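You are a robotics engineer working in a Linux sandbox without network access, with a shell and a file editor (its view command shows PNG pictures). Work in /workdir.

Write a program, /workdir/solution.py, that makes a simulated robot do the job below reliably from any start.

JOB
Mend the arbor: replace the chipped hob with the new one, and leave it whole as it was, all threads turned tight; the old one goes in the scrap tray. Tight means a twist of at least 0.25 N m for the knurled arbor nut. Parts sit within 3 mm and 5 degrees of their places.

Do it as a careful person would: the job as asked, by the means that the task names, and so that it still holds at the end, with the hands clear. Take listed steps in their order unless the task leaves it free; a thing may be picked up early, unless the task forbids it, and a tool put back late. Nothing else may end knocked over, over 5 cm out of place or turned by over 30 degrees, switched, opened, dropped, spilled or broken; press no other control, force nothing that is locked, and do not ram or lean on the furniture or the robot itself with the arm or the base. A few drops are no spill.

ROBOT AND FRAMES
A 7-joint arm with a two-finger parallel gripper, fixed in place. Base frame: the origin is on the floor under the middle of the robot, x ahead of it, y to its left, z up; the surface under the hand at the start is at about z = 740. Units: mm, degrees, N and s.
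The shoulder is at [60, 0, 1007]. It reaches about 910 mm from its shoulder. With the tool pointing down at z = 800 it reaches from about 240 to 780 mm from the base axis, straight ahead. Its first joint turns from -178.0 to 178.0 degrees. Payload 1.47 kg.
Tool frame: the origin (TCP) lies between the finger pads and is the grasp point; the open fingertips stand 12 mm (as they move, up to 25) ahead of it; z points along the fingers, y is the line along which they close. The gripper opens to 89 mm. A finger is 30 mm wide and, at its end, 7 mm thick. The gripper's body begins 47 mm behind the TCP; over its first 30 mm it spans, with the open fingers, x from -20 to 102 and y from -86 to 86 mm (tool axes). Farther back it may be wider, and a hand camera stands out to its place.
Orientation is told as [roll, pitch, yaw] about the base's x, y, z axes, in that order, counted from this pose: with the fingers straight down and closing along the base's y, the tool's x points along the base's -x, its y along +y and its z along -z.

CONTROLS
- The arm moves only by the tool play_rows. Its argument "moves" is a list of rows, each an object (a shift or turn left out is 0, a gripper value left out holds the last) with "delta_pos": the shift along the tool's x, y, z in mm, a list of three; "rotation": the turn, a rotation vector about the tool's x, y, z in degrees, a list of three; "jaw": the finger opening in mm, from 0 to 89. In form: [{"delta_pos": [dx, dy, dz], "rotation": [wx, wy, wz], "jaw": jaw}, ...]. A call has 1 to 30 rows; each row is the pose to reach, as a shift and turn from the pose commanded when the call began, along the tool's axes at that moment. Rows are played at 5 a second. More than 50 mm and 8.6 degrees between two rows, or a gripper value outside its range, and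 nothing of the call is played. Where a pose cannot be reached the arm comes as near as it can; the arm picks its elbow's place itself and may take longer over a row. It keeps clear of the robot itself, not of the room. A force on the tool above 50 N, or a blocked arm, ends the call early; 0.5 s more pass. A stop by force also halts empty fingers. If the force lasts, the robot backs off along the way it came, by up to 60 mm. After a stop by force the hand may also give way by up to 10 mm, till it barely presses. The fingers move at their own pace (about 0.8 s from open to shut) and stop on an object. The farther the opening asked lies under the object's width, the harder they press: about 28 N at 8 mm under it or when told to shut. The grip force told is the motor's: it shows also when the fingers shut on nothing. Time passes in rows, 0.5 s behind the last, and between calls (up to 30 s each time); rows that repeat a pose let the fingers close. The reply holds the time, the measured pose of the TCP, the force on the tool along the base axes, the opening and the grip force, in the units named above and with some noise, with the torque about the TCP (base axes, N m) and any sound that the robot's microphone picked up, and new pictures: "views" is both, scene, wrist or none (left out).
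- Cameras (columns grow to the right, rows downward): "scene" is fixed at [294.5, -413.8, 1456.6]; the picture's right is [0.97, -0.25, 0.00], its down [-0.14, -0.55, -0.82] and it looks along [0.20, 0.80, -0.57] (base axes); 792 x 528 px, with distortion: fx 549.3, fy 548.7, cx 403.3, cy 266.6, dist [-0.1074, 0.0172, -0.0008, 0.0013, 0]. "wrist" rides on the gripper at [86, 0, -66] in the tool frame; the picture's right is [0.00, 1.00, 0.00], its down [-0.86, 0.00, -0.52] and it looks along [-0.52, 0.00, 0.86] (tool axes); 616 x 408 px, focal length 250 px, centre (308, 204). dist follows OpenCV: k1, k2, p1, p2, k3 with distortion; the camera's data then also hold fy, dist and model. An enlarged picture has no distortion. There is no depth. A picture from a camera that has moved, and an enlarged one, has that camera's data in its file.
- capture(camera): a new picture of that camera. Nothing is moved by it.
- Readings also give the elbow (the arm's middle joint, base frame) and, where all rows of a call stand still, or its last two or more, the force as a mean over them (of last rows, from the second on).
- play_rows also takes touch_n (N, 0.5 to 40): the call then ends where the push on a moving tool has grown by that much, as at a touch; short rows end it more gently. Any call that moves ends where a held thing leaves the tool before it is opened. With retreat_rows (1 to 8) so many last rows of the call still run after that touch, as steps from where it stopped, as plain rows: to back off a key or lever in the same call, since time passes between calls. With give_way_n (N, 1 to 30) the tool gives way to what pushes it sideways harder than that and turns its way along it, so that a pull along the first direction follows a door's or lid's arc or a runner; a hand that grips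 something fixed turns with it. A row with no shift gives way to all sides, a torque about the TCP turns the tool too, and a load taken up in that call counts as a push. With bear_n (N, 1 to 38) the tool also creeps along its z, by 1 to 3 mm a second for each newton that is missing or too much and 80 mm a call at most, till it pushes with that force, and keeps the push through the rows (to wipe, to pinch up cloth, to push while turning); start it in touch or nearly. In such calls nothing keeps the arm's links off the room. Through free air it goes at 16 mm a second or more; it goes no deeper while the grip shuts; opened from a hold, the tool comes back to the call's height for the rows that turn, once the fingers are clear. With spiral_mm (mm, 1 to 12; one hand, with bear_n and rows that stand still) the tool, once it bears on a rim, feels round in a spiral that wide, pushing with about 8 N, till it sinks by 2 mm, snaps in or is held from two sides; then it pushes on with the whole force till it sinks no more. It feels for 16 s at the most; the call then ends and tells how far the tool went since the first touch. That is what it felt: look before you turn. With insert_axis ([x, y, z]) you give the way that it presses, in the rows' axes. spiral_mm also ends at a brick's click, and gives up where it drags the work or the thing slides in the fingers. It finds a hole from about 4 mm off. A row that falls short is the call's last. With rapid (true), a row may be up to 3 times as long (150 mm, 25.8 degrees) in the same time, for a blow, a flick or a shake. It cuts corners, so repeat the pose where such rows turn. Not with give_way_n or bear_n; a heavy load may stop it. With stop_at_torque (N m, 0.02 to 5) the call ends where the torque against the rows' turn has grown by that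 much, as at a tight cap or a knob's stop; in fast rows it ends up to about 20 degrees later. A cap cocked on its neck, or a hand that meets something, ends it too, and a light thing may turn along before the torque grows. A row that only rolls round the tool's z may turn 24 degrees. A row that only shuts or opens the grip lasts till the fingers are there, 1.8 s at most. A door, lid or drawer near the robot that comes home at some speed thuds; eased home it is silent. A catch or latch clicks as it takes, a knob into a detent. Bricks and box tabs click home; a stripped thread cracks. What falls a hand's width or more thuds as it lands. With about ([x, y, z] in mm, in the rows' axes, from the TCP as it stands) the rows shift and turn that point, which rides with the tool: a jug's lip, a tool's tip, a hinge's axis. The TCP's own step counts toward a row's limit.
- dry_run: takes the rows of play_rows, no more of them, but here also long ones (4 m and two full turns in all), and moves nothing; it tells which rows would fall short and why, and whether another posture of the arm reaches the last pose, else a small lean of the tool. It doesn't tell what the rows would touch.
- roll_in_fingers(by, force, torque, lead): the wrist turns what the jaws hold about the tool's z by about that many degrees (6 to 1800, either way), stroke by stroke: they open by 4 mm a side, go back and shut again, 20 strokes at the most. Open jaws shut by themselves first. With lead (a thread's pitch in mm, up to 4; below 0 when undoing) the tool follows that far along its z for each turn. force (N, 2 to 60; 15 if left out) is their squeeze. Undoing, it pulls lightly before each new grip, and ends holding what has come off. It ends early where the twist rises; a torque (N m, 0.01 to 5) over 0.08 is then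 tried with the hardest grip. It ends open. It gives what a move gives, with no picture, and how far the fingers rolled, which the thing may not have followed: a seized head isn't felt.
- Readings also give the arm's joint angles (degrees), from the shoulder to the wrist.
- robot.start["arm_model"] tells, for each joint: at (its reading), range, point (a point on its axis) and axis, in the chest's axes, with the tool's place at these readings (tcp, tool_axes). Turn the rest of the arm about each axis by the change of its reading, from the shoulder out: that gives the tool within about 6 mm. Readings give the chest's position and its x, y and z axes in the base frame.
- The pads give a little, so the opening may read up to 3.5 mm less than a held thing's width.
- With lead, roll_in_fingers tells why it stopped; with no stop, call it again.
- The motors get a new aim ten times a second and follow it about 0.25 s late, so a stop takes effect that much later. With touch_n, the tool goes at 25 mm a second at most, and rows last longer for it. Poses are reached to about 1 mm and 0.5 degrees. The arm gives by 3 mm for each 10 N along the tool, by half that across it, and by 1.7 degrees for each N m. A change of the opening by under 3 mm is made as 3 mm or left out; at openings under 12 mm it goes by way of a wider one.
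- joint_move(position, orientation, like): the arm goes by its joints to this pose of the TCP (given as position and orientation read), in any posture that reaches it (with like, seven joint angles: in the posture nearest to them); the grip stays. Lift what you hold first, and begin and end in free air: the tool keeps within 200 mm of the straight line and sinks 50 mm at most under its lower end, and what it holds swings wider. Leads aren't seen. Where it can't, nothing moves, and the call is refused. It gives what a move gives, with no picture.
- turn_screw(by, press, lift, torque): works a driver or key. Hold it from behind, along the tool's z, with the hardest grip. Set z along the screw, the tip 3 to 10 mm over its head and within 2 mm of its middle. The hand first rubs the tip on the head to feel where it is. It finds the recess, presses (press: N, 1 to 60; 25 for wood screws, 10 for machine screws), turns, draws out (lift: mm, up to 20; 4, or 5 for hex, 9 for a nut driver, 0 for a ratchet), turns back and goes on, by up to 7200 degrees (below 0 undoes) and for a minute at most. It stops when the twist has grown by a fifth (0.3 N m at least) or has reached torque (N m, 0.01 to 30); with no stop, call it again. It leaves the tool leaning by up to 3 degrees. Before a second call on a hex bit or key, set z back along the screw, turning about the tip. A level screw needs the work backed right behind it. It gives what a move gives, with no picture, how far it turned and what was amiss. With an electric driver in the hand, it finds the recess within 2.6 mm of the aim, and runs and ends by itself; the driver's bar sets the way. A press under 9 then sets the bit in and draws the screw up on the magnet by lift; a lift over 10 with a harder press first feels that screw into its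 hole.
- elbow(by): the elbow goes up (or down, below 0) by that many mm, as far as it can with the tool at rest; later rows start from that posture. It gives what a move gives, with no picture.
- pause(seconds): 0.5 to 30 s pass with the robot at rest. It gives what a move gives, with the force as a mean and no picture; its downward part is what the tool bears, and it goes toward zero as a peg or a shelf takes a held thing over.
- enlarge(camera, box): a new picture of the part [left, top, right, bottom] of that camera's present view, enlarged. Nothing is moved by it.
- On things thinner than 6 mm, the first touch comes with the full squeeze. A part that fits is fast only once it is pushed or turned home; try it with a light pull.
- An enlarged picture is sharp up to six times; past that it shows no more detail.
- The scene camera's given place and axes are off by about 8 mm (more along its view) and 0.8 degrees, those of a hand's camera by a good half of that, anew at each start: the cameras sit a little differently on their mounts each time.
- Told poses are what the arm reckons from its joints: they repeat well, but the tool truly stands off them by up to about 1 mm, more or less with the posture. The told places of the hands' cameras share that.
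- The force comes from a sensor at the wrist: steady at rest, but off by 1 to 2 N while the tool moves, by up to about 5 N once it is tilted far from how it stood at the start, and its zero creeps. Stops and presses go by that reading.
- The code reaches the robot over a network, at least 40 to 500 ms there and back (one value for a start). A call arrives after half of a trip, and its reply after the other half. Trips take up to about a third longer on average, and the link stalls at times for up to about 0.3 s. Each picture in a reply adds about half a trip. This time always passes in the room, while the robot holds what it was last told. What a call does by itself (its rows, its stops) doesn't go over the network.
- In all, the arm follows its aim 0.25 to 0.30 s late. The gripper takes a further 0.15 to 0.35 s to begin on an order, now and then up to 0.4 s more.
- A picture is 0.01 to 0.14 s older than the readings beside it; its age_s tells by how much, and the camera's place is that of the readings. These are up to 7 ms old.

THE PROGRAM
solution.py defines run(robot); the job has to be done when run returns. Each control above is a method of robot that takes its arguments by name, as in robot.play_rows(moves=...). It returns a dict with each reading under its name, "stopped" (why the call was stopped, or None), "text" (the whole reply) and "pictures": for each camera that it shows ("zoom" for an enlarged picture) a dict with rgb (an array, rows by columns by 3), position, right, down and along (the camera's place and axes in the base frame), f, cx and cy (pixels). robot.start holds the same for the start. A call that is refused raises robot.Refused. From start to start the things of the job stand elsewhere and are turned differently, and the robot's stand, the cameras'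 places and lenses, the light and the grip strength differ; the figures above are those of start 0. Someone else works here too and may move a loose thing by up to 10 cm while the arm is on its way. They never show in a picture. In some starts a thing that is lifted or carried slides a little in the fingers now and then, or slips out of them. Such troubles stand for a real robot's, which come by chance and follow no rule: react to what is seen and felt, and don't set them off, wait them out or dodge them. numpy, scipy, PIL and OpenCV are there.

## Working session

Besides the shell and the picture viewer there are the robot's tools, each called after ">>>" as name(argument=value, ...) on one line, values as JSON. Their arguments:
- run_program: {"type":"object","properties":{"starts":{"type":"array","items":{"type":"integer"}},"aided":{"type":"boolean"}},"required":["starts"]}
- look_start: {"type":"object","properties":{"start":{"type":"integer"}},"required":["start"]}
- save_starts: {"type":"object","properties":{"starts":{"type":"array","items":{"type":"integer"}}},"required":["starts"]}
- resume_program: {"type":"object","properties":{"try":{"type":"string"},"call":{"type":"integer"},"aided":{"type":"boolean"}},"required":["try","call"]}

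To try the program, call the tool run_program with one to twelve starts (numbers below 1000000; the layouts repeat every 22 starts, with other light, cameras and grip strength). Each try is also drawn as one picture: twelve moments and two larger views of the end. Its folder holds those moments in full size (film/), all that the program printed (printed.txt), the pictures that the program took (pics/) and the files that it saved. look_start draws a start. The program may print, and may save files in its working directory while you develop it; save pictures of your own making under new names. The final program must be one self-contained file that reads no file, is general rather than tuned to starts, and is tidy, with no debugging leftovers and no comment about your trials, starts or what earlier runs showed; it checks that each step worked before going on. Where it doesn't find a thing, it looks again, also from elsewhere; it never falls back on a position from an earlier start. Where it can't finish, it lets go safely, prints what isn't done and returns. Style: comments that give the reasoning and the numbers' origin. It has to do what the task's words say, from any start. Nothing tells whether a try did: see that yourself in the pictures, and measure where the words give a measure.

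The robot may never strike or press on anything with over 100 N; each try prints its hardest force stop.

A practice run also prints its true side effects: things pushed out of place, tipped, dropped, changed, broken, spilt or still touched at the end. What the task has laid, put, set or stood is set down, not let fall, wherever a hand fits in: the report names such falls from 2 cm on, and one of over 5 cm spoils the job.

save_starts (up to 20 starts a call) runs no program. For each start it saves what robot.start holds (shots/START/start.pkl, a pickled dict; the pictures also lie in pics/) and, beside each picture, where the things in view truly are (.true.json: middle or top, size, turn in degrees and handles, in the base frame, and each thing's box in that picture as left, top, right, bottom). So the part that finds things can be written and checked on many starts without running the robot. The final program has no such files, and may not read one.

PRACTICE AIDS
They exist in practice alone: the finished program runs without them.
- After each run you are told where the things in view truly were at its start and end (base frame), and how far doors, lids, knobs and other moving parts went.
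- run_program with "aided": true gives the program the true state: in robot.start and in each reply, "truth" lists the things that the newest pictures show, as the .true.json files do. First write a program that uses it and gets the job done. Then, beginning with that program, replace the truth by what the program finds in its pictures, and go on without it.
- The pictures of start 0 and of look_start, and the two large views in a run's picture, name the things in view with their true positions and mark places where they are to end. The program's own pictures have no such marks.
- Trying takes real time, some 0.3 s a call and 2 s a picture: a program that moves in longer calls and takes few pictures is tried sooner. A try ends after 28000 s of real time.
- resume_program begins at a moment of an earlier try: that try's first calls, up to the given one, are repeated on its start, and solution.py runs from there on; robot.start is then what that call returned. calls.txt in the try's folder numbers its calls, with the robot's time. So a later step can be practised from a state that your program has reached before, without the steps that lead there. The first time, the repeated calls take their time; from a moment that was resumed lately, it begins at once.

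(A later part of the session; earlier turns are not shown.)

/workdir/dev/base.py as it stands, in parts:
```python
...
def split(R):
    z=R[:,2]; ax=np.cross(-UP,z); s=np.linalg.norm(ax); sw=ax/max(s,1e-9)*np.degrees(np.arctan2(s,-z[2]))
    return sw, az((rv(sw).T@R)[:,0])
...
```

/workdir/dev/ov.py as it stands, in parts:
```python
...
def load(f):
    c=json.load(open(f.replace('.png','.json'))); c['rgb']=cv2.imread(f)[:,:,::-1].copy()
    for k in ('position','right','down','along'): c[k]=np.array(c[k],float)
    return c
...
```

```bash
cd /workdir && cat dev/e6.py; cat dev/ov.py dev/mont.py list2.py
```

```text
import cv2
NUT,MED,BUSH,LONG,OLD,NEW='knurled arbor nut','medium spacing ring','running bush','long spacing ring','chipped hob','hob'
H={NUT:20,MED:16,BUSH:30,LONG:22,OLD:40,NEW:40}; D={NUT:38,MED:36,BUSH:48,LONG:36,OLD:53,NEW:53}
SEAT={NUT:926,MED:910,BUSH:880,LONG:858,OLD:818,NEW:818}
GZ={NUT:26,MED:26.5,BUSH:29,LONG:35.5,NEW:36}
def freemap(pics):
    X,Y=np.meshgrid(np.arange(-200,1000,4.),np.arange(-900,900,4.),indexing='ij'); P=np.stack([X,Y,X*0+740],-1); free=np.zeros(X.shape,bool)
    for c in pics:
        L=np.log(cv2.GaussianBlur(c['rgb'].astype(np.float32),(0,0),1.0)+4); r=L[...,0]-L[...,1]; b=L[...,2]-L[...,1]; v=L.mean(2)
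        g=(r<-0.08)&(b<0)&(v>3.3); green=(np.abs(r-np.median(r[g]))<0.15)&(np.abs(b-np.median(b[g]))<0.15)&(v>3.3)
        green=cv2.morphologyEx(green.astype(np.uint8),cv2.MORPH_OPEN,np.ones((5,5)))
        d=P-c['position']; z=np.maximum(d@c['along'],1); u=c['cx']+c['f']*(d@c['right'])/z; w=c['cy']+c['f']*(d@c['down'])/z
        free|=cv2.remap(green,u.astype(np.float32),w.astype(np.float32),cv2.INTER_NEAREST)>0
    return P,cv2.distanceTransform(free.astype(np.uint8),cv2.DIST_L2,5)*4
def run(robot):
    a=Arm(robot)
    try: job(robot,a)
    except Stop as e:
        print('ABORT',e); a.cp,a.cR=a.p.copy(),a.R.copy()
        robot.pause(seconds=2); rep=robot.capture(camera='wrist'); a.keep(rep['pictures']['wrist'],'abort',rep); rep=robot.capture(camera='scene'); print([(t['name'],t['centre'],t['yaw'],t['tilt']) for t in rep['truth'] if 'centre' in t])
def job(robot,a):
    rng=np.random.default_rng(int(robot.start['position'][0]*10))
    def see(name,cam='wrist'):
        rep=robot.capture(camera=cam); t=truth(rep,name)
        if t is None and cam=='wrist': return see(name,'scene')
        print('      T',name,t and (t['centre'],t['yaw'],t['tilt'])); return t
    t=truth(robot.start,'milling arbor'); A=np.array(t['centre'])*[1,1,0]; key=t['yaw']-90; ra=radial(A); RV=tool(ra)
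    tray=[np.array(t['top']) for t in robot.start['truth'] if t['name']=='scrap tray' and 'top' in t][0]
    def camat(P,R,dist,d=UP): return np.array(P)+np.array(d)*dist-R@[86,0,-66]
    a.fly(A-hdir(ra)*200+[0,0,1130],RV); rep=robot.capture(camera='wrist'); a.keep(rep['pictures']['wrist'],'survey',rep)
    A=np.array(truth(rep,'milling arbor')['centre'])*[1,1,0]; top=A+[0,0,946]
    P,dist=freemap([rep['pictures']['wrist'],robot.start['pictures']['wrist']]); r=np.hypot(P[...,0]-60,P[...,1]); dA=np.hypot(P[...,0]-A[0],P[...,1]-A[1])
    park={}
    for n in (NEW,NUT,MED,BUSH,LONG):
        ok=(dist>(85 if n==NEW else 55))&(dA>175)&(r>(420 if n==NEW else 260))&(r<600); i=np.unravel_index(np.argmin(np.where(ok,dA,1e9)),dA.shape); park[n]=P[i]; assert ok[i]
        dist=np.minimum(dist,np.hypot(P[...,0]-P[i][0],P[...,1]-P[i][1])-(50 if n==NEW else 25))
        if n==NEW:
            q=P[i]-hdir(radial(P[i]))*100; dist=np.minimum(dist,np.hypot(P[...,0]-q[0],P[...,1]-q[1])-15)
    print(park)
    for k,(da,tilt,off,d) in enumerate([(0,0,0,140),(80,0,-20,100),(-80,0,-20,100),(0,0,-70,100),(0,45,0,130)]):
        R=tool(ra+da,tilt); a.fly(camat(top,R,d)-hdir(ra+da)*off,R,hold=1); a.zoom(top,30,f'cal{k}')
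    a.fly(A+[0,0,980],RV,jaw=56); t=see('milling arbor'); A=np.array(t['centre'])*[1,1,0]; a.settle(A+[0,0,952],RV); a.log('at nut')
    print(a.rep['joint angles']); j7=a.rep['joint angles'][6]
    a.roll(160-j7); a.jaw(28,'grip')
    for k in range(8):
        a.roll(-320,dz=1.33,tag='undo')
        if k>=3:
            p=a.cp.copy(); z=a.p[2]; a.go(p+UP*4,hold=1,tag='pull')
            if a.p[2]>z+2.5: break
            a.go(p)
        a.roll(320,pre=50,post=28)
    else: raise Stop('nut')
    a.go(a.cp+UP*12,step=5,touch_n=8,tag='off'); a.roll(160+j7)
    def down(n,P,R,gz):
        a.fly([P[0],P[1],max(a.cp[2],975)],R); a.fly(P+UP*(gz+14),R,tag='over'); a.go(P+UP*(gz-5),step=3,touch_n=1.5,tag='set'); a.jaw(D[n]+22)
    def held(n):
        if a.rep['opening']<D[n]-4: raise Stop('lost '+n)
    for n in (NUT,MED,BUSH,LONG):
        if n!=NUT:
            a.fly([*a.cp[:2],975]); R=tool(ra); a.fly(camat(A+UP*936,R,100),R,hold=1); a.zoom(A+UP*926,28,'on_'+n.split()[0])
            a.fly(A+UP*972,RV,jaw=D[n]+20); t=see('milling arbor'); A=np.array(t['centre'])*[1,1,0]; a.settle(A+UP*(SEAT[n]+GZ[n]),RV); a.jaw(D[n]-10,'grip '+n); a.go(A+UP*(944+GZ[n]),step=5,touch_n=10,tag='lift')
            if a.rep['stopped']: raise Stop('jam')
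        a.zoom(a.p+UP*(H[n]-GZ[n]-5),36,'held_'+n.split()[0]); held(n)
        down(n,park[n],RV,GZ[n]); a.fly(a.cp+UP*50); a.fly(camat(park[n]+UP*H[n],RV,140),hold=1); a.zoom(park[n]+UP*H[n],36,'park_'+n.split()[0])
    def tcp(G,R): return np.array(G)-R@[0,0,5]
    ah=key+36*np.round((ra-key)/36); ah=ra+wrap(ah-ra); RT=tool(ah,48)
    a.fly([*a.cp[:2],975]); a.fly(tcp(A+UP*965,RT),RT,jaw=75,hold=1); a.zoom(A+UP*900,40,'on_old'); print(a.rep['joint angles'])
    a.go(tcp(A+UP*847,RT),step=5,touch_n=4); a.jaw(43,'grip old'); a.go(tcp(A+UP*975,RT),step=5,touch_n=14,tag='lift'); 
    if a.rep['stopped']: raise Stop('jam')
    a.zoom(a.p,40,'held_old'); held(OLD)
    R=tool(radial(tray),48); a.fly(tcp([*tray[:2],975],R),R); rep=robot.capture(camera='wrist'); a.keep(rep['pictures']['wrist'],'tray',rep); t=truth(rep,'scrap tray'); print(t and t['centre'],tray)
    if t: tray[:2]=t['centre'][:2]
    a.fly(tcp([*tray[:2],880],R)); a.go(tcp(tray+UP*24,R),step=5,touch_n=2,tag='set'); print(a.rep['joint angles']); a.jaw(70); a.fly([*a.cp[:2],975]); print(a.rep['joint angles'])
    R=tool(ra,20); a.fly(camat(A+UP*936,R,130),R,hold=1); a.zoom(A+UP*925,25,'bare')
    R=tool(ra,0); a.fly(camat(A+UP*936,R,110)+hdir(key)*25,R,hold=1); a.zoom(A+UP*900,35,'bare2')
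    t=see(NEW); Hn=np.array(t['centre']); rh=radial(Hn); R=tool(rh); a.fly([*(Hn-hdir(rh)*86)[:2],975],R); a.fly(camat(Hn,R,170),R,hold=1); a.zoom(Hn+UP*20,45,'new')
    t=see(NEW); Hn=np.array(t['centre'])-UP*20; hy=t['yaw']
    S=park[NEW]; turn=wrap(key+wrap(radial(S)-ah)-hy)
    g=hy+36*np.round((rh-turn/2-hy)/36); g=rh+wrap(g-rh); R=tool(g)
    a.fly(Hn+UP*120,R,jaw=80); a.settle(Hn+UP*36,R); a.jaw(43,'grip new'); a.fly([*a.cp[:2],975],tag='lift'); a.zoom(a.p,40,'heldv_new'); held(NEW)
    R=tool(g+turn); a.fly([*S[:2],975],R); a.fly(S+UP*50,tag='over'); a.go(S+UP*30,step=3,touch_n=2,tag='set'); a.jaw(80); a.fly(a.cp+UP*90)
    t=see(NEW); S=np.array(t['centre'])-UP*20; R=tool(t['yaw']+ah-key,48)
    a.fly(tcp(S+UP*110,R),R,hold=1); a.zoom(S+UP*40,45,'staged'); a.settle(tcp(S+UP*30,R),R); print(a.rep['joint angles']); a.jaw(43,'grip new'); a.fly([*a.cp[:2],985],tag='lift'); held(NEW)
    def insert(n,R,at):
        err=hdir(rng.uniform(0,360))*rng.uniform(0,3); dang=rng.uniform(-6,6); print('INSERT',n,'err',err,'dang',round(dang,1))
        R=Rz(dang)@R; B=A+np.array(err)
        a.fly([*at(B,R,0)[:2],a.cp[2]],R); a.settle(at(B,R,944),R); a.log('hover '+n); a.zoom(at(A,R,944)+UP*5,40,'hover_'+n.split()[0]); see(n); held(n); W=a.F.copy()
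        off=at(B,R,0)[2]; last=1e9; sgn=-np.sign(dang)
        for k in range(10):
            rep=a.go(a.cp+UP*(off+SEAT[n]-4-a.cp[2]),step=5,touch_n=4,tag='down')
            z=a.p[2]-off; print('   bottom',round(z,1))
            if z<SEAT[n]+1.5 or not rep['stopped']: break
            a.go(a.cp-UP*3,hold=1,tag='press')
            if a.p[2]-off<z-1.2: continue
            z=a.p[2]-off
            if z>932: txt(a.play([(a.cp,a.cR)]*2,bear_n=6,spiral_mm=4,insert_axis=[float(x) for x in a.cR.T@-UP],tag='spiral')); continue
            f=(a.F-W)*[1,1,0]
            if np.linalg.norm(f)>2.5:
                a.go(a.cp+f*0.25,hold=1,tag='yield')
                if a.p[2]-off<z-1.2: continue
            c=np.array([*A[:2],a.cp[2]]); p0=a.cp.copy(); Rb=a.cR
            for d in np.arange(1,9)*sgn:
                a.go(c+Rz(d)@(p0-c),Rz(d)@Rb,tag=f'wig{d}')
                if a.p[2]-off<z-1.0: break
            else: raise Stop('no key')
        else: raise Stop('no seat')
        a.jaw(D[n]+20,'open'); a.fly([*a.cp[:2],975],step=25); see(n)
    insert(NEW,RT,lambda B,R,z:tcp(B+UP*(z+30),R))
    for n in (LONG,BUSH,MED,NUT):
        a.fly([*park[n][:2],975],RV); a.fly(park[n]+UP*100,jaw=D[n]+24); t=see(n); P=np.array(t['centre'])-UP*H[n]/2
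        if np.linalg.norm(P-park[n])>6: a.fly(P+UP*100); print('MOVED')
        a.settle(P+UP*GZ[n],RV); a.jaw(D[n]-10,'grip '+n); a.fly([*a.cp[:2],946+GZ[n]],tag='lift'); held(n)
        if n!=NUT: insert(n,tool(ra+wrap(key-t['yaw'])),lambda B,R,z:B+UP*(z+GZ[n]))
    a.fly(A+UP*972); j7=a.rep['joint angles'][6]; a.roll(-160-j7); a.settle(A+UP*968); a.go(a.cp-UP*15,step=2,touch_n=3,tag='nut down'); see(NUT)
    a.go(a.cp-UP*1.5,hold=1,tag='press')
    for k in range(8):
        rep=a.roll(320,dz=-1.33,stop_at_torque=0.15,tag='do up')
        if rep['stopped']: txt(rep); break
        a.roll(-320,pre=50,post=28)
    see(NUT); a.roll(-60,pre=50,post=28,tag='back')
    for k in range(16):
        a.roll(3,step=1.5,tag='tight')
        if abs(a.T[2])>0.45: break
    a.jaw(56,'open'); see(NUT); see('milling arbor'); a.jaw(28,'grip')
    for k in range(3): a.roll(-1,step=1,tag='loosen')
    a.jaw(56); a.go(a.cp+UP*20); see(NUT)
import numpy as np, json, cv2
def load(f):
    c=json.load(open(f.replace('.png','.json'))); c['rgb']=cv2.imread(f)[:,:,::-1].copy()
    for k in ('position','right','down','along'): c[k]=np.array(c[k],float)
    return c
def proj(c,P):
    d=np.asarray(P,float)-c['position']; z=d@c['along']
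    return np.stack([c['cx']+c['f']*(d@c['right'])/z,c['cy']+c.get('fy',c['f'])*(d@c['down'])/z],-1)
import sys,glob
from PIL import Image,ImageDraw
out=sys.argv[1]; cols=int(sys.argv[2]); w=int(sys.argv[3]); fs=sys.argv[4:]
h=w*2//3
M=Image.new('RGB',(w*cols,h*((len(fs)+cols-1)//cols)))
for i,f in enumerate(fs):
    im=Image.open(f).convert('RGB'); s=min(w/im.width,h/im.height); im=im.resize((int(im.width*s),int(im.height*s)),Image.LANCZOS)
    ImageDraw.Draw(im).text((3,3),'/'.join(f.split('/')[-3:]),fill=(255,255,0))
    M.paste(im,((i%cols)*w,(i//cols)*h))
M.save(out)
import json,pickle,sys
import numpy as np
np.set_printoptions(precision=2,suppress=True,linewidth=200)
for s in map(int,sys.argv[1:]):
    st=pickle.load(open(f'shots/{s}/start.pkl','rb'))
    th={}
    for c in ('scene','wrist'):
        for t in json.load(open(f'shots/{s}/pics/000_{c}.true.json'))['things']:
            th[t['name']]=t
    w=st['pictures']['wrist']; sc=st['pictures']['scene']
    a=th['milling arbor']['centre']; T=th['scrap tray']; T=T.get('top') or T['centre']
    H=th.get('hob',{'centre':[0,0,0],'tilt':None,'yaw':None})
    print(s,'ch',st['chest position'][2],'arbor',a,th['milling arbor']['yaw'],'r',round(np.hypot(*a[:2])),'hob',H['centre'],H['yaw'],'tilt',H['tilt'],round(np.hypot(*H['centre'][:2])),'tray',T,round(np.hypot(*T[:2])), [ (n[0],t['foot_top_z'][0]) for n,t in th.items() if 'ring' in n and 'spring' not in n or 'bush' in n], th['chipped hob']['yaw']-th['milling arbor']['yaw'])
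```

```bash
cd /workdir && cat > dev/pk.py <<'E'
import sys,pickle
from PIL import Image,ImageDraw
out=sys.argv[1]; cols=int(sys.argv[2]); w=int(sys.argv[3]); fs=sys.argv[4:]
h=w*2//3
M=Image.new('RGB',(w*cols,h*((len(fs)+cols-1)//cols)))
for i,f in enumerate(fs):
    im=Image.fromarray(pickle.load(open(f,'rb'))['rgb']); s=min(w/im.width,h/im.height); im=im.resize((int(im.width*s),int(im.height*s)),Image.LANCZOS)
    ImageDraw.Draw(im).text((3,3),'/'.join(f.split('/')[-2:]),fill=(255,255,0))
    M.paste(im,((i%cols)*w,(i//cols)*h))
M.save(out)
E
ls runs/008_start1/; python dev/pk.py pics/a.png 4 480 $(ls runs/008_start1/v_*.pkl | head -16); python dev/pk.py pics/b.png 4 480 $(ls runs/008_start1/v_*.pkl | tail -n +17)
```

```text
calls.txt
film
film.png
pics
printed.txt
solution.py
v_01_survey.pkl
v_02_cal0.pkl
v_03_cal1.pkl
v_04_cal2.pkl
v_05_cal3.pkl
v_06_cal4.pkl
v_07_held_knurled.pkl
v_08_park_knurled.pkl
v_09_on_medium.pkl
v_10_held_medium.pkl
v_11_park_medium.pkl
v_12_on_running.pkl
v_13_held_running.pkl
v_14_park_running.pkl
v_15_on_long.pkl
v_16_held_long.pkl
v_17_park_long.pkl
v_18_on_old.pkl
v_19_held_old.pkl
v_20_tray.pkl
v_21_bare.pkl
v_22_bare2.pkl
v_23_new.pkl
v_24_heldv_new.pkl
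v_25_staged.pkl
v_26_hover_hob.pkl
v_27_hover_long.pkl
v_28_hover_running.pkl
v_29_hover_medium.pkl
```

View /workdir/pics/a.png

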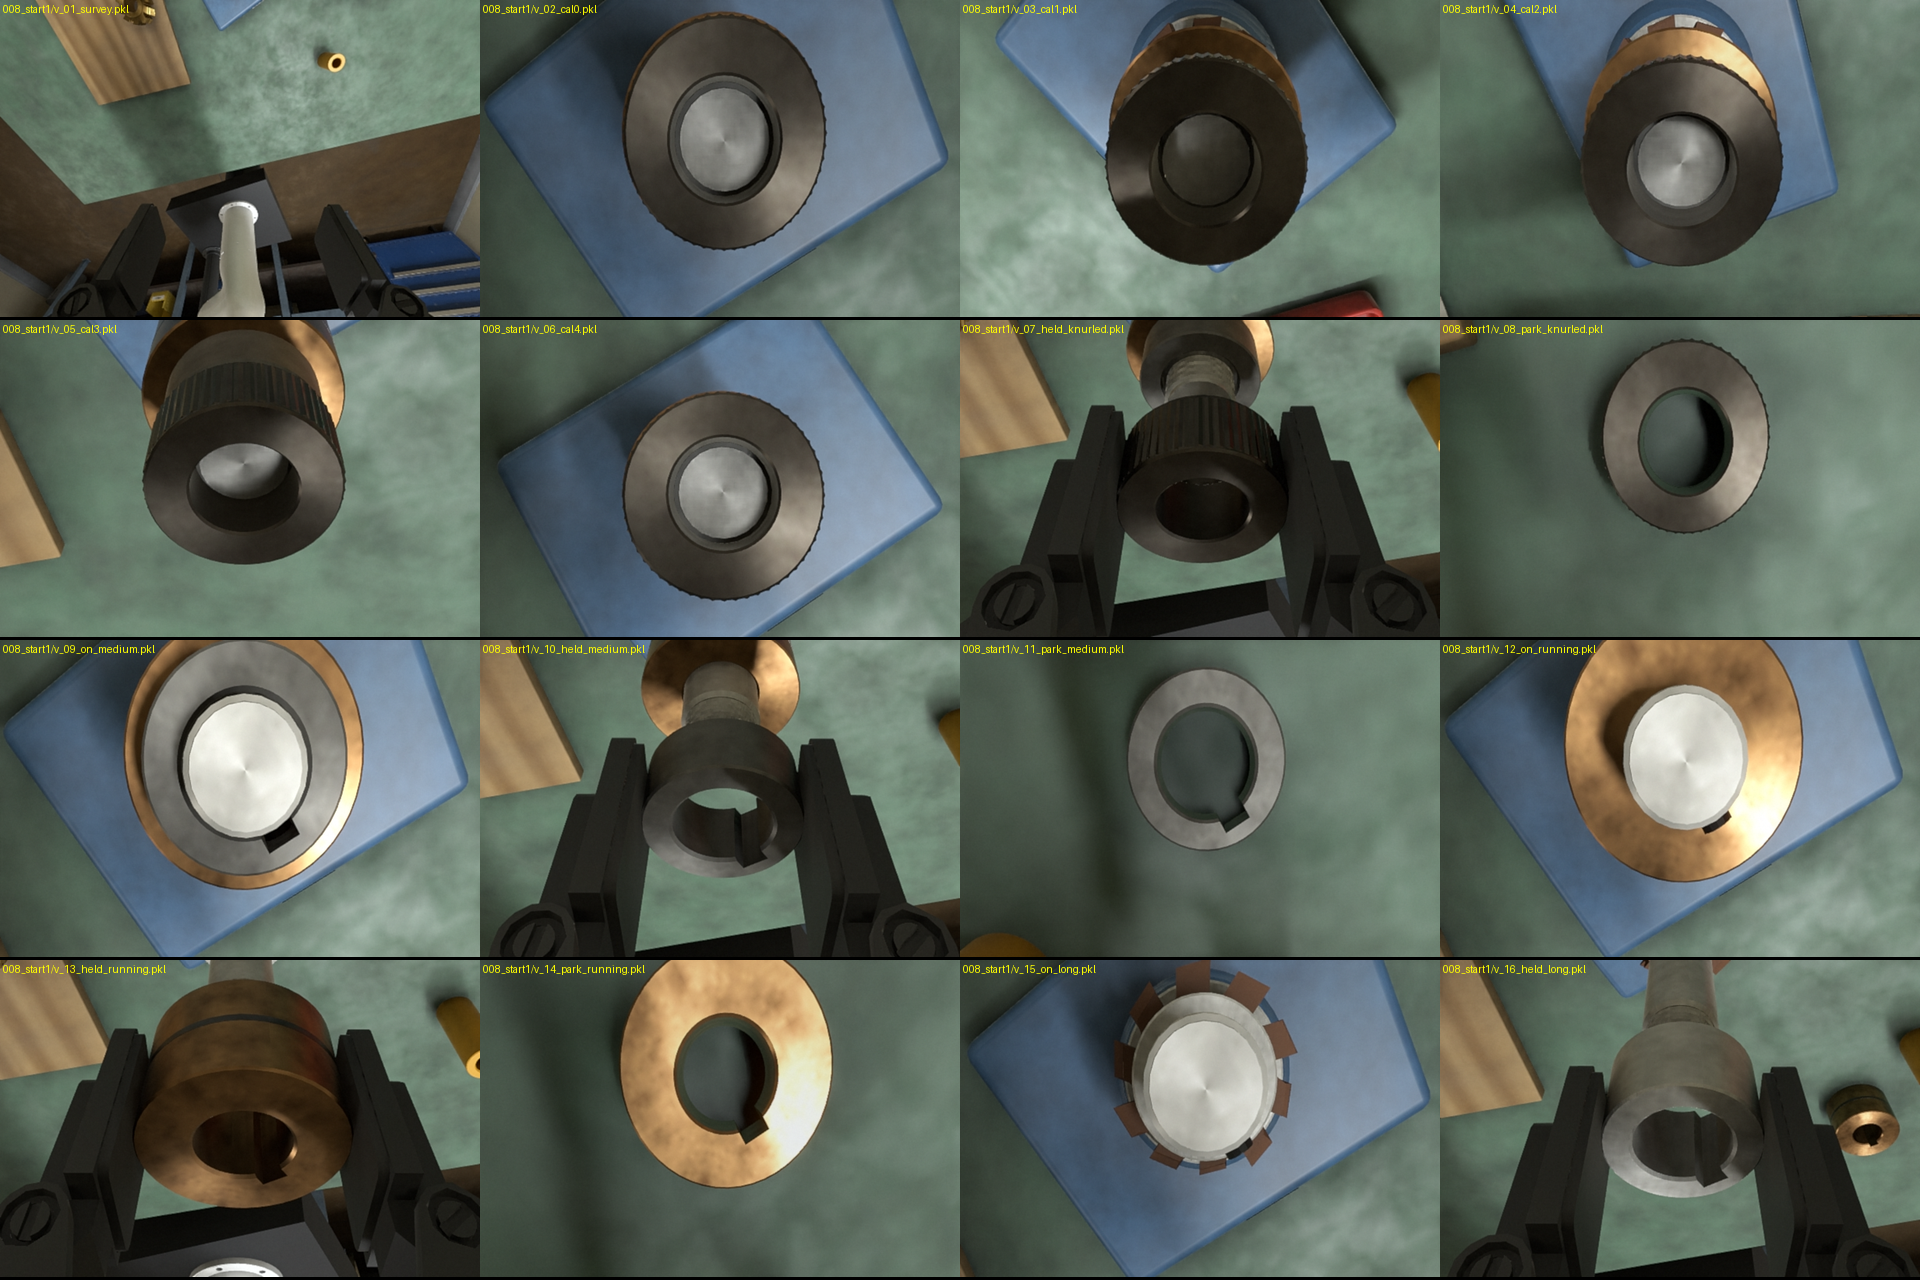

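View /workdir/pics/b.png

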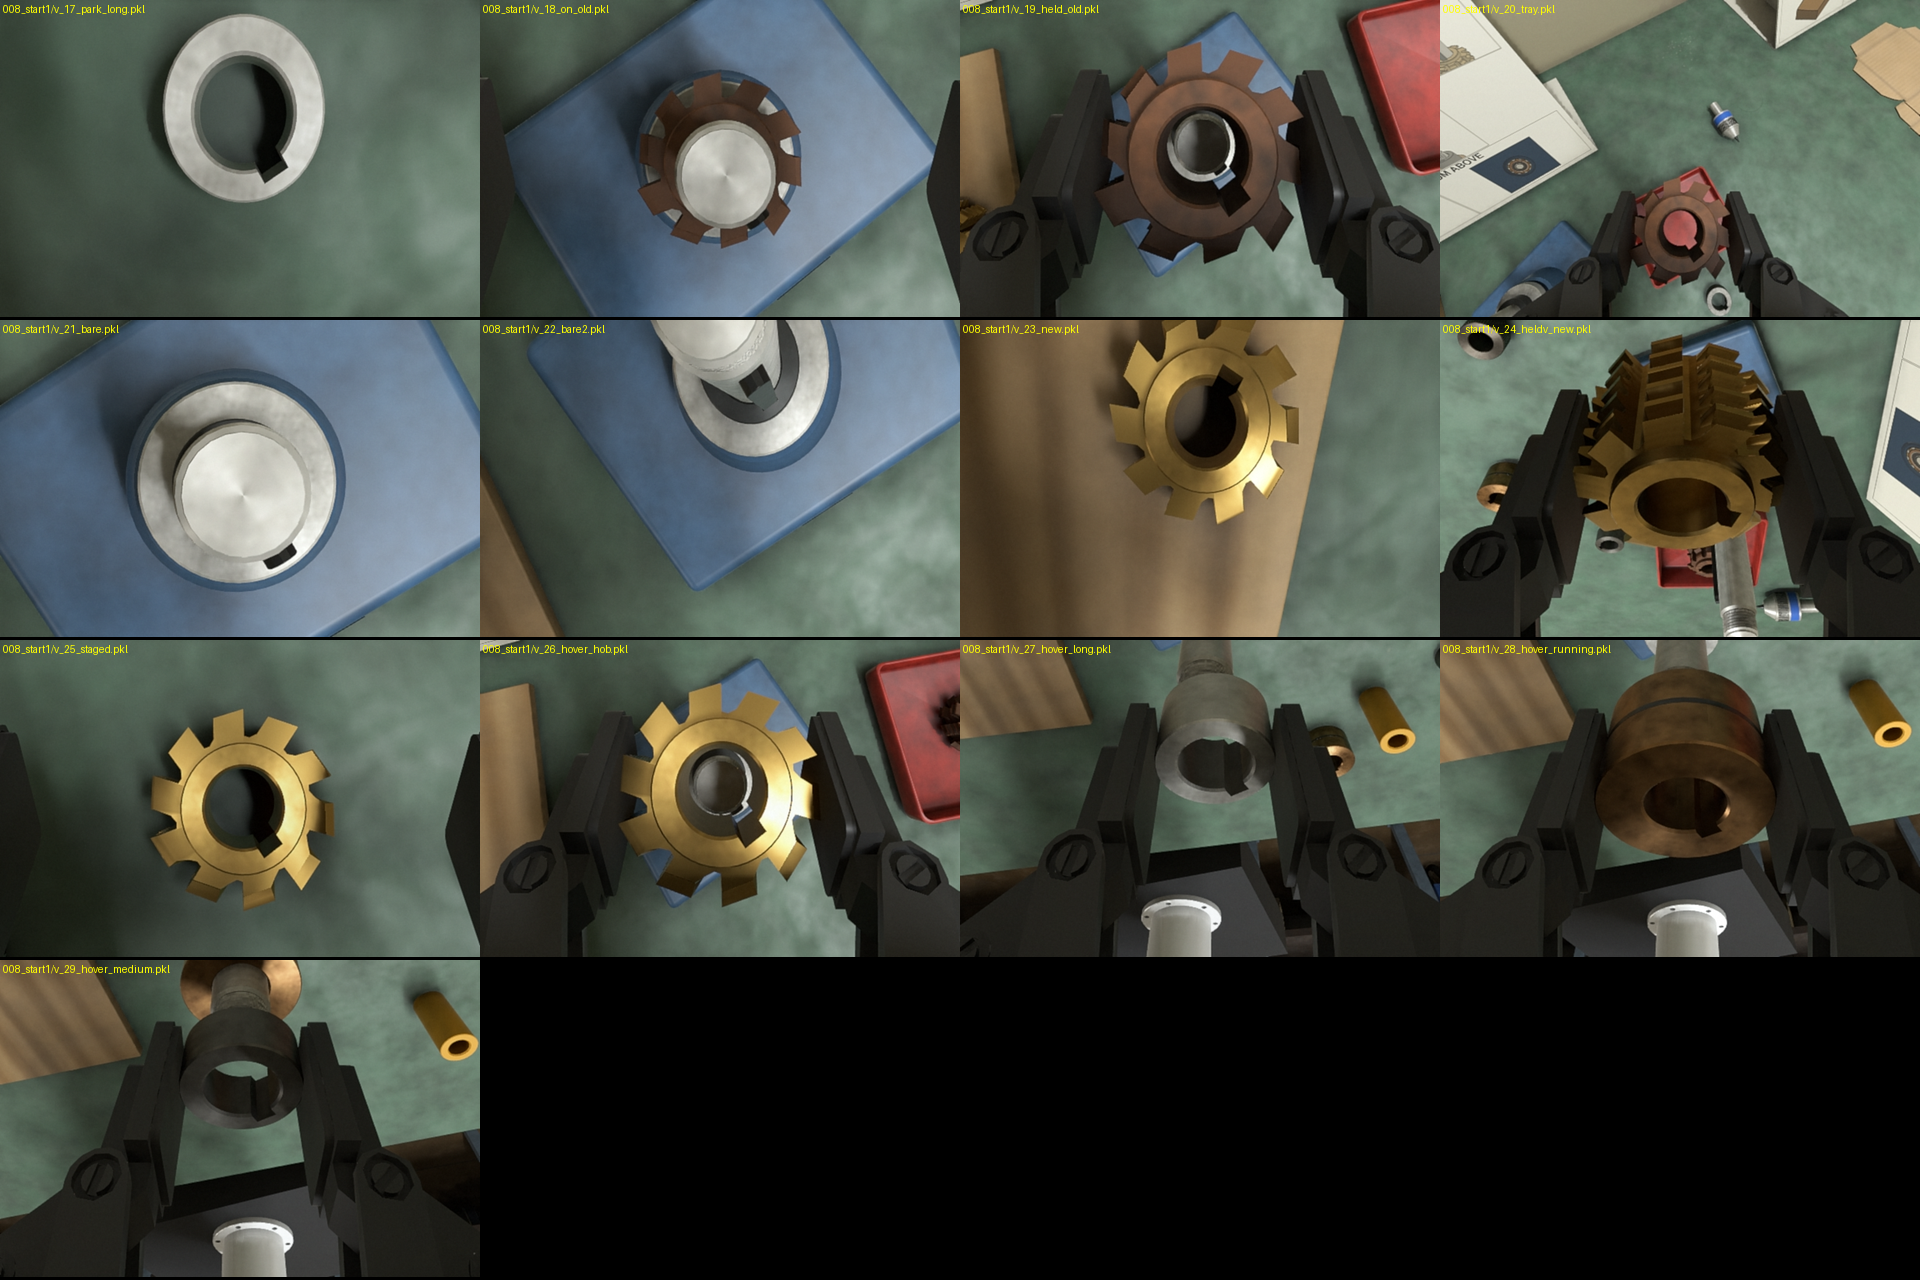

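```bash
cd /workdir && python list2.py $(seq 0 21) | cut -c1-170; ls pics; cat shots/0/pics/000_scene.true.json | head -c 2500
```

```text
0 ch 1006.9 arbor [616.0, 318.0, 838.0] -99.0 r 693 hob [450.0, 509.0, 772.0] -128.0 tilt 0 679 tray [593.0, 89.0, 744.0] 600 [('s', 806.0), ('l', 858.0), ('r', 880.0), (
1 ch 1007.2 arbor [617.0, -236.0, 838.0] -81.0 r 661 hob [629.0, -46.0, 772.0] -33.0 tilt 0 631 tray [564.0, -451.0, 744.0] 722 [('s', 806.0), ('l', 858.0), ('r', 880.0),
2 ch 1006.9 arbor [378.0, -574.0, 838.0] -140.0 r 687 hob [308.0, -418.0, 760.0] -166.0 tilt 0 519 tray [241.0, -726.0, 744.0] 765 [('s', 806.0), ('l', 858.0), ('r', 880.
3 ch 1007.2 arbor [479.0, 273.0, 838.0] -57.0 r 551 hob [700.0, 327.0, 760.0] -171.0 tilt 0 773 tray [631.0, 14.0, 744.0] 631 [('s', 806.0), ('l', 858.0), ('r', 880.0), (
4 ch 1007.1 arbor [696.0, -94.0, 838.0] -135.0 r 702 hob [650.0, 108.0, 772.0] 87.0 tilt 0 659 tray [664.0, -322.0, 744.0] 738 [('s', 806.0), ('l', 858.0), ('r', 880.0), 
5 ch 1007.2 arbor [660.0, -98.0, 838.0] -105.0 r 667 hob [729.0, 100.0, 772.0] 147.0 tilt 0 736 tray [780.0, -340.0, 744.0] 851 [('s', 806.0), ('l', 858.0), ('r', 880.0),
6 ch 1007.1 arbor [533.0, 406.0, 838.0] -21.0 r 670 hob [234.0, 444.0, 760.0] 40.0 tilt 0 502 tray [669.0, 225.0, 744.0] 706 [('s', 806.0), ('l', 858.0), ('r', 880.0), ('
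7 ch 1007.1 arbor [398.0, 374.0, 838.0] -70.0 r 546 hob [367.0, 600.0, 772.0] 113.0 tilt 0 703 tray [681.0, 363.0, 744.0] 772 [('s', 806.0), ('l', 858.0), ('r', 880.0), (
8 ch 1007.0 arbor [631.0, 274.0, 838.0] -79.0 r 688 hob [488.0, 474.0, 772.0] -167.0 tilt 0 680 tray [652.0, 74.0, 744.0] 656 [('s', 806.0), ('l', 858.0), ('r', 880.0), (
9 ch 1006.9 arbor [355.0, 372.0, 838.0] -77.0 r 514 hob [379.0, 645.0, 772.0] 86.0 tilt 0 748 tray [624.0, 318.0, 755.0] 700 [('s', 806.0), ('l', 858.0), ('r', 880.0), ('
10 ch 1007.1 arbor [609.0, 66.0, 838.0] -95.0 r 613 hob [654.0, 380.0, 772.0] 118.0 tilt 0 756 tray [702.0, -142.0, 744.0] 716 [('s', 806.0), ('l', 858.0), ('r', 880.0), 
11 ch 1006.9 arbor [523.0, 416.0, 838.0] -15.0 r 668 hob [319.0, 552.0, 772.0] 171.0 tilt 0 638 tray [704.0, 289.0, 744.0] 761 [('s', 806.0), ('l', 858.0), ('r', 880.0), 
12 ch 1007.0 arbor [541.0, 239.0, 838.0] -105.0 r 591 hob [580.0, 504.0, 772.0] -145.0 tilt 0 768 tray [572.0, 2.0, 744.0] 572 [('s', 806.0), ('l', 858.0), ('r', 880.0), 
13 ch 1006.9 arbor [534.0, 43.0, 838.0] -85.0 r 536 hob [482.0, 206.0, 772.0] 76.0 tilt 0 524 tray [616.0, -140.0, 744.0] 632 [('s', 806.0), ('l', 858.0), ('r', 880.0), (
14 ch 1006.9 arbor [460.0, 448.0, 838.0] -109.0 r 642 hob [304.0, 589.0, 772.0] -75.0 tilt 0 663 tray [730.0, 358.0, 744.0] 813 [('s', 806.0), ('l', 858.0), ('r', 880.0),
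15 ch 1007.0 arbor [401.0, -378.0, 838.0] -178.0 r 551 hob [524.0, -221.0, 767.0] 44.0 tilt 31 569 tray [342.0, -655.0, 744.0] 739 [('s', 806.0), ('l', 858.0), ('r', 880.
16 ch 1007.2 arbor [639.0, 284.0, 838.0] -31.0 r 699 hob [410.0, 363.0, 772.0] -108.0 tilt 0 548 tray [761.0, 75.0, 744.0] 765 [('s', 806.0), ('l', 858.0), ('r', 880.0), 
17 ch 1007.1 arbor [567.0, 423.0, 838.0] -71.0 r 707 hob [319.0, 492.0, 763.0] 70.0 tilt 13 586 tray [748.0, 269.0, 744.0] 795 [('s', 806.0), ('l', 858.0), ('r', 880.0), 
18 ch 1007.0 arbor [569.0, 208.0, 838.0] -73.0 r 606 hob [622.0, 393.0, 772.0] -72.0 tilt 0 736 tray [568.0, 0.0, 744.0] 568 [('s', 806.0), ('l', 858.0), ('r', 880.0), ('
19 ch 1007.1 arbor [670.0, 122.0, 838.0] -117.0 r 681 hob [441.0, 303.0, 763.0] -42.0 tilt 13 535 tray [648.0, -109.0, 744.0] 657 [('s', 806.0), ('l', 858.0), ('r', 880.0
20 ch 1007.1 arbor [565.0, 459.0, 838.0] -39.0 r 728 hob [238.0, 517.0, 772.0] 51.0 tilt 0 569 tray [676.0, 292.0, 744.0] 736 [('s', 806.0), ('l', 858.0), ('r', 880.0), (
21 ch 1007.1 arbor [344.0, 451.0, 838.0] -61.0 r 567 hob [177.0, 590.0, 772.0] 69.0 tilt 0 616 tray [595.0, 412.0, 744.0] 724 [('s', 806.0), ('l', 858.0), ('r', 880.0), (
a.png
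b.png
g.png
m.png
m_scene_0.png
m_scene_10.png
m_wrist_0.png
m_wrist_10.png
{"time_s": 0.0, "things": [{"name": "milling arbor", "centre": [616.0, 318.0, 838.0], "size": [170.0, 130.0, 196.0], "yaw": -99.0, "tilt": 0, "foot_top_z": [740.0, 936.0], "box": [428, 252, 513, 375]}, {"name": "short spacing ring", "centre": [616.0, 318.0, 812.0], "size": [36.0, 36.0, 12.0], "yaw": 171.0, "tilt": 0, "foot_top_z": [806.0, 818.0], "box": [460, 311, 480, 321]}, {"name": "hob", "centre": [450.0, 509.0, 772.0], "size": [56.0, 53.0, 40.0], "yaw": -128.0, "tilt": 0, "foot_top_z": [752.0, 792.0], "box": [348, 269, 376, 296]}, {"name": "long spacing ring", "centre": [616.0, 318.0, 869.0], "size": [36.0, 36.0, 22.0], "yaw": 171.0, "tilt": 0, "foot_top_z": [858.0, 880.0], "box": [462, 286, 483, 298]}, {"name": "running bush", "centre": [616.0, 318.0, 895.0], "size": [48.0, 48.0, 30.0], "yaw": 171.0, "tilt": 0, "foot_top_z": [880.0, 910.0], "box": [459, 263, 489, 290]}, {"name": "medium spacing ring", "centre": [616.0, 318.0, 918.0], "size": [36.0, 36.0, 16.0], "yaw": 171.0, "tilt": 0, "foot_top_z": [910.0, 926.0], "box": [464, 260, 485, 274]}, {"name": "knurled arbor nut", "centre": [616.0, 318.0, 936.0], "size": [38.0, 38.0, 20.0], "yaw": -99.0, "tilt": 0, "foot_top_z": [926.0, 946.0], "box": [464, 244, 487, 266]}, {"name": "chipped hob", "centre": [616.0, 318.0, 838.0], "size": [56.0, 53.0, 40.0], "yaw": 171.0, "tilt": 0, "foot_top_z": [818.0, 858.0], "box": [456, 290, 487, 317]}, {"name": "scrap tray", "top": [593.0, 89.0, 744.0], "size": [144.0, 124.0], "yaw": -67.0}]}
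```

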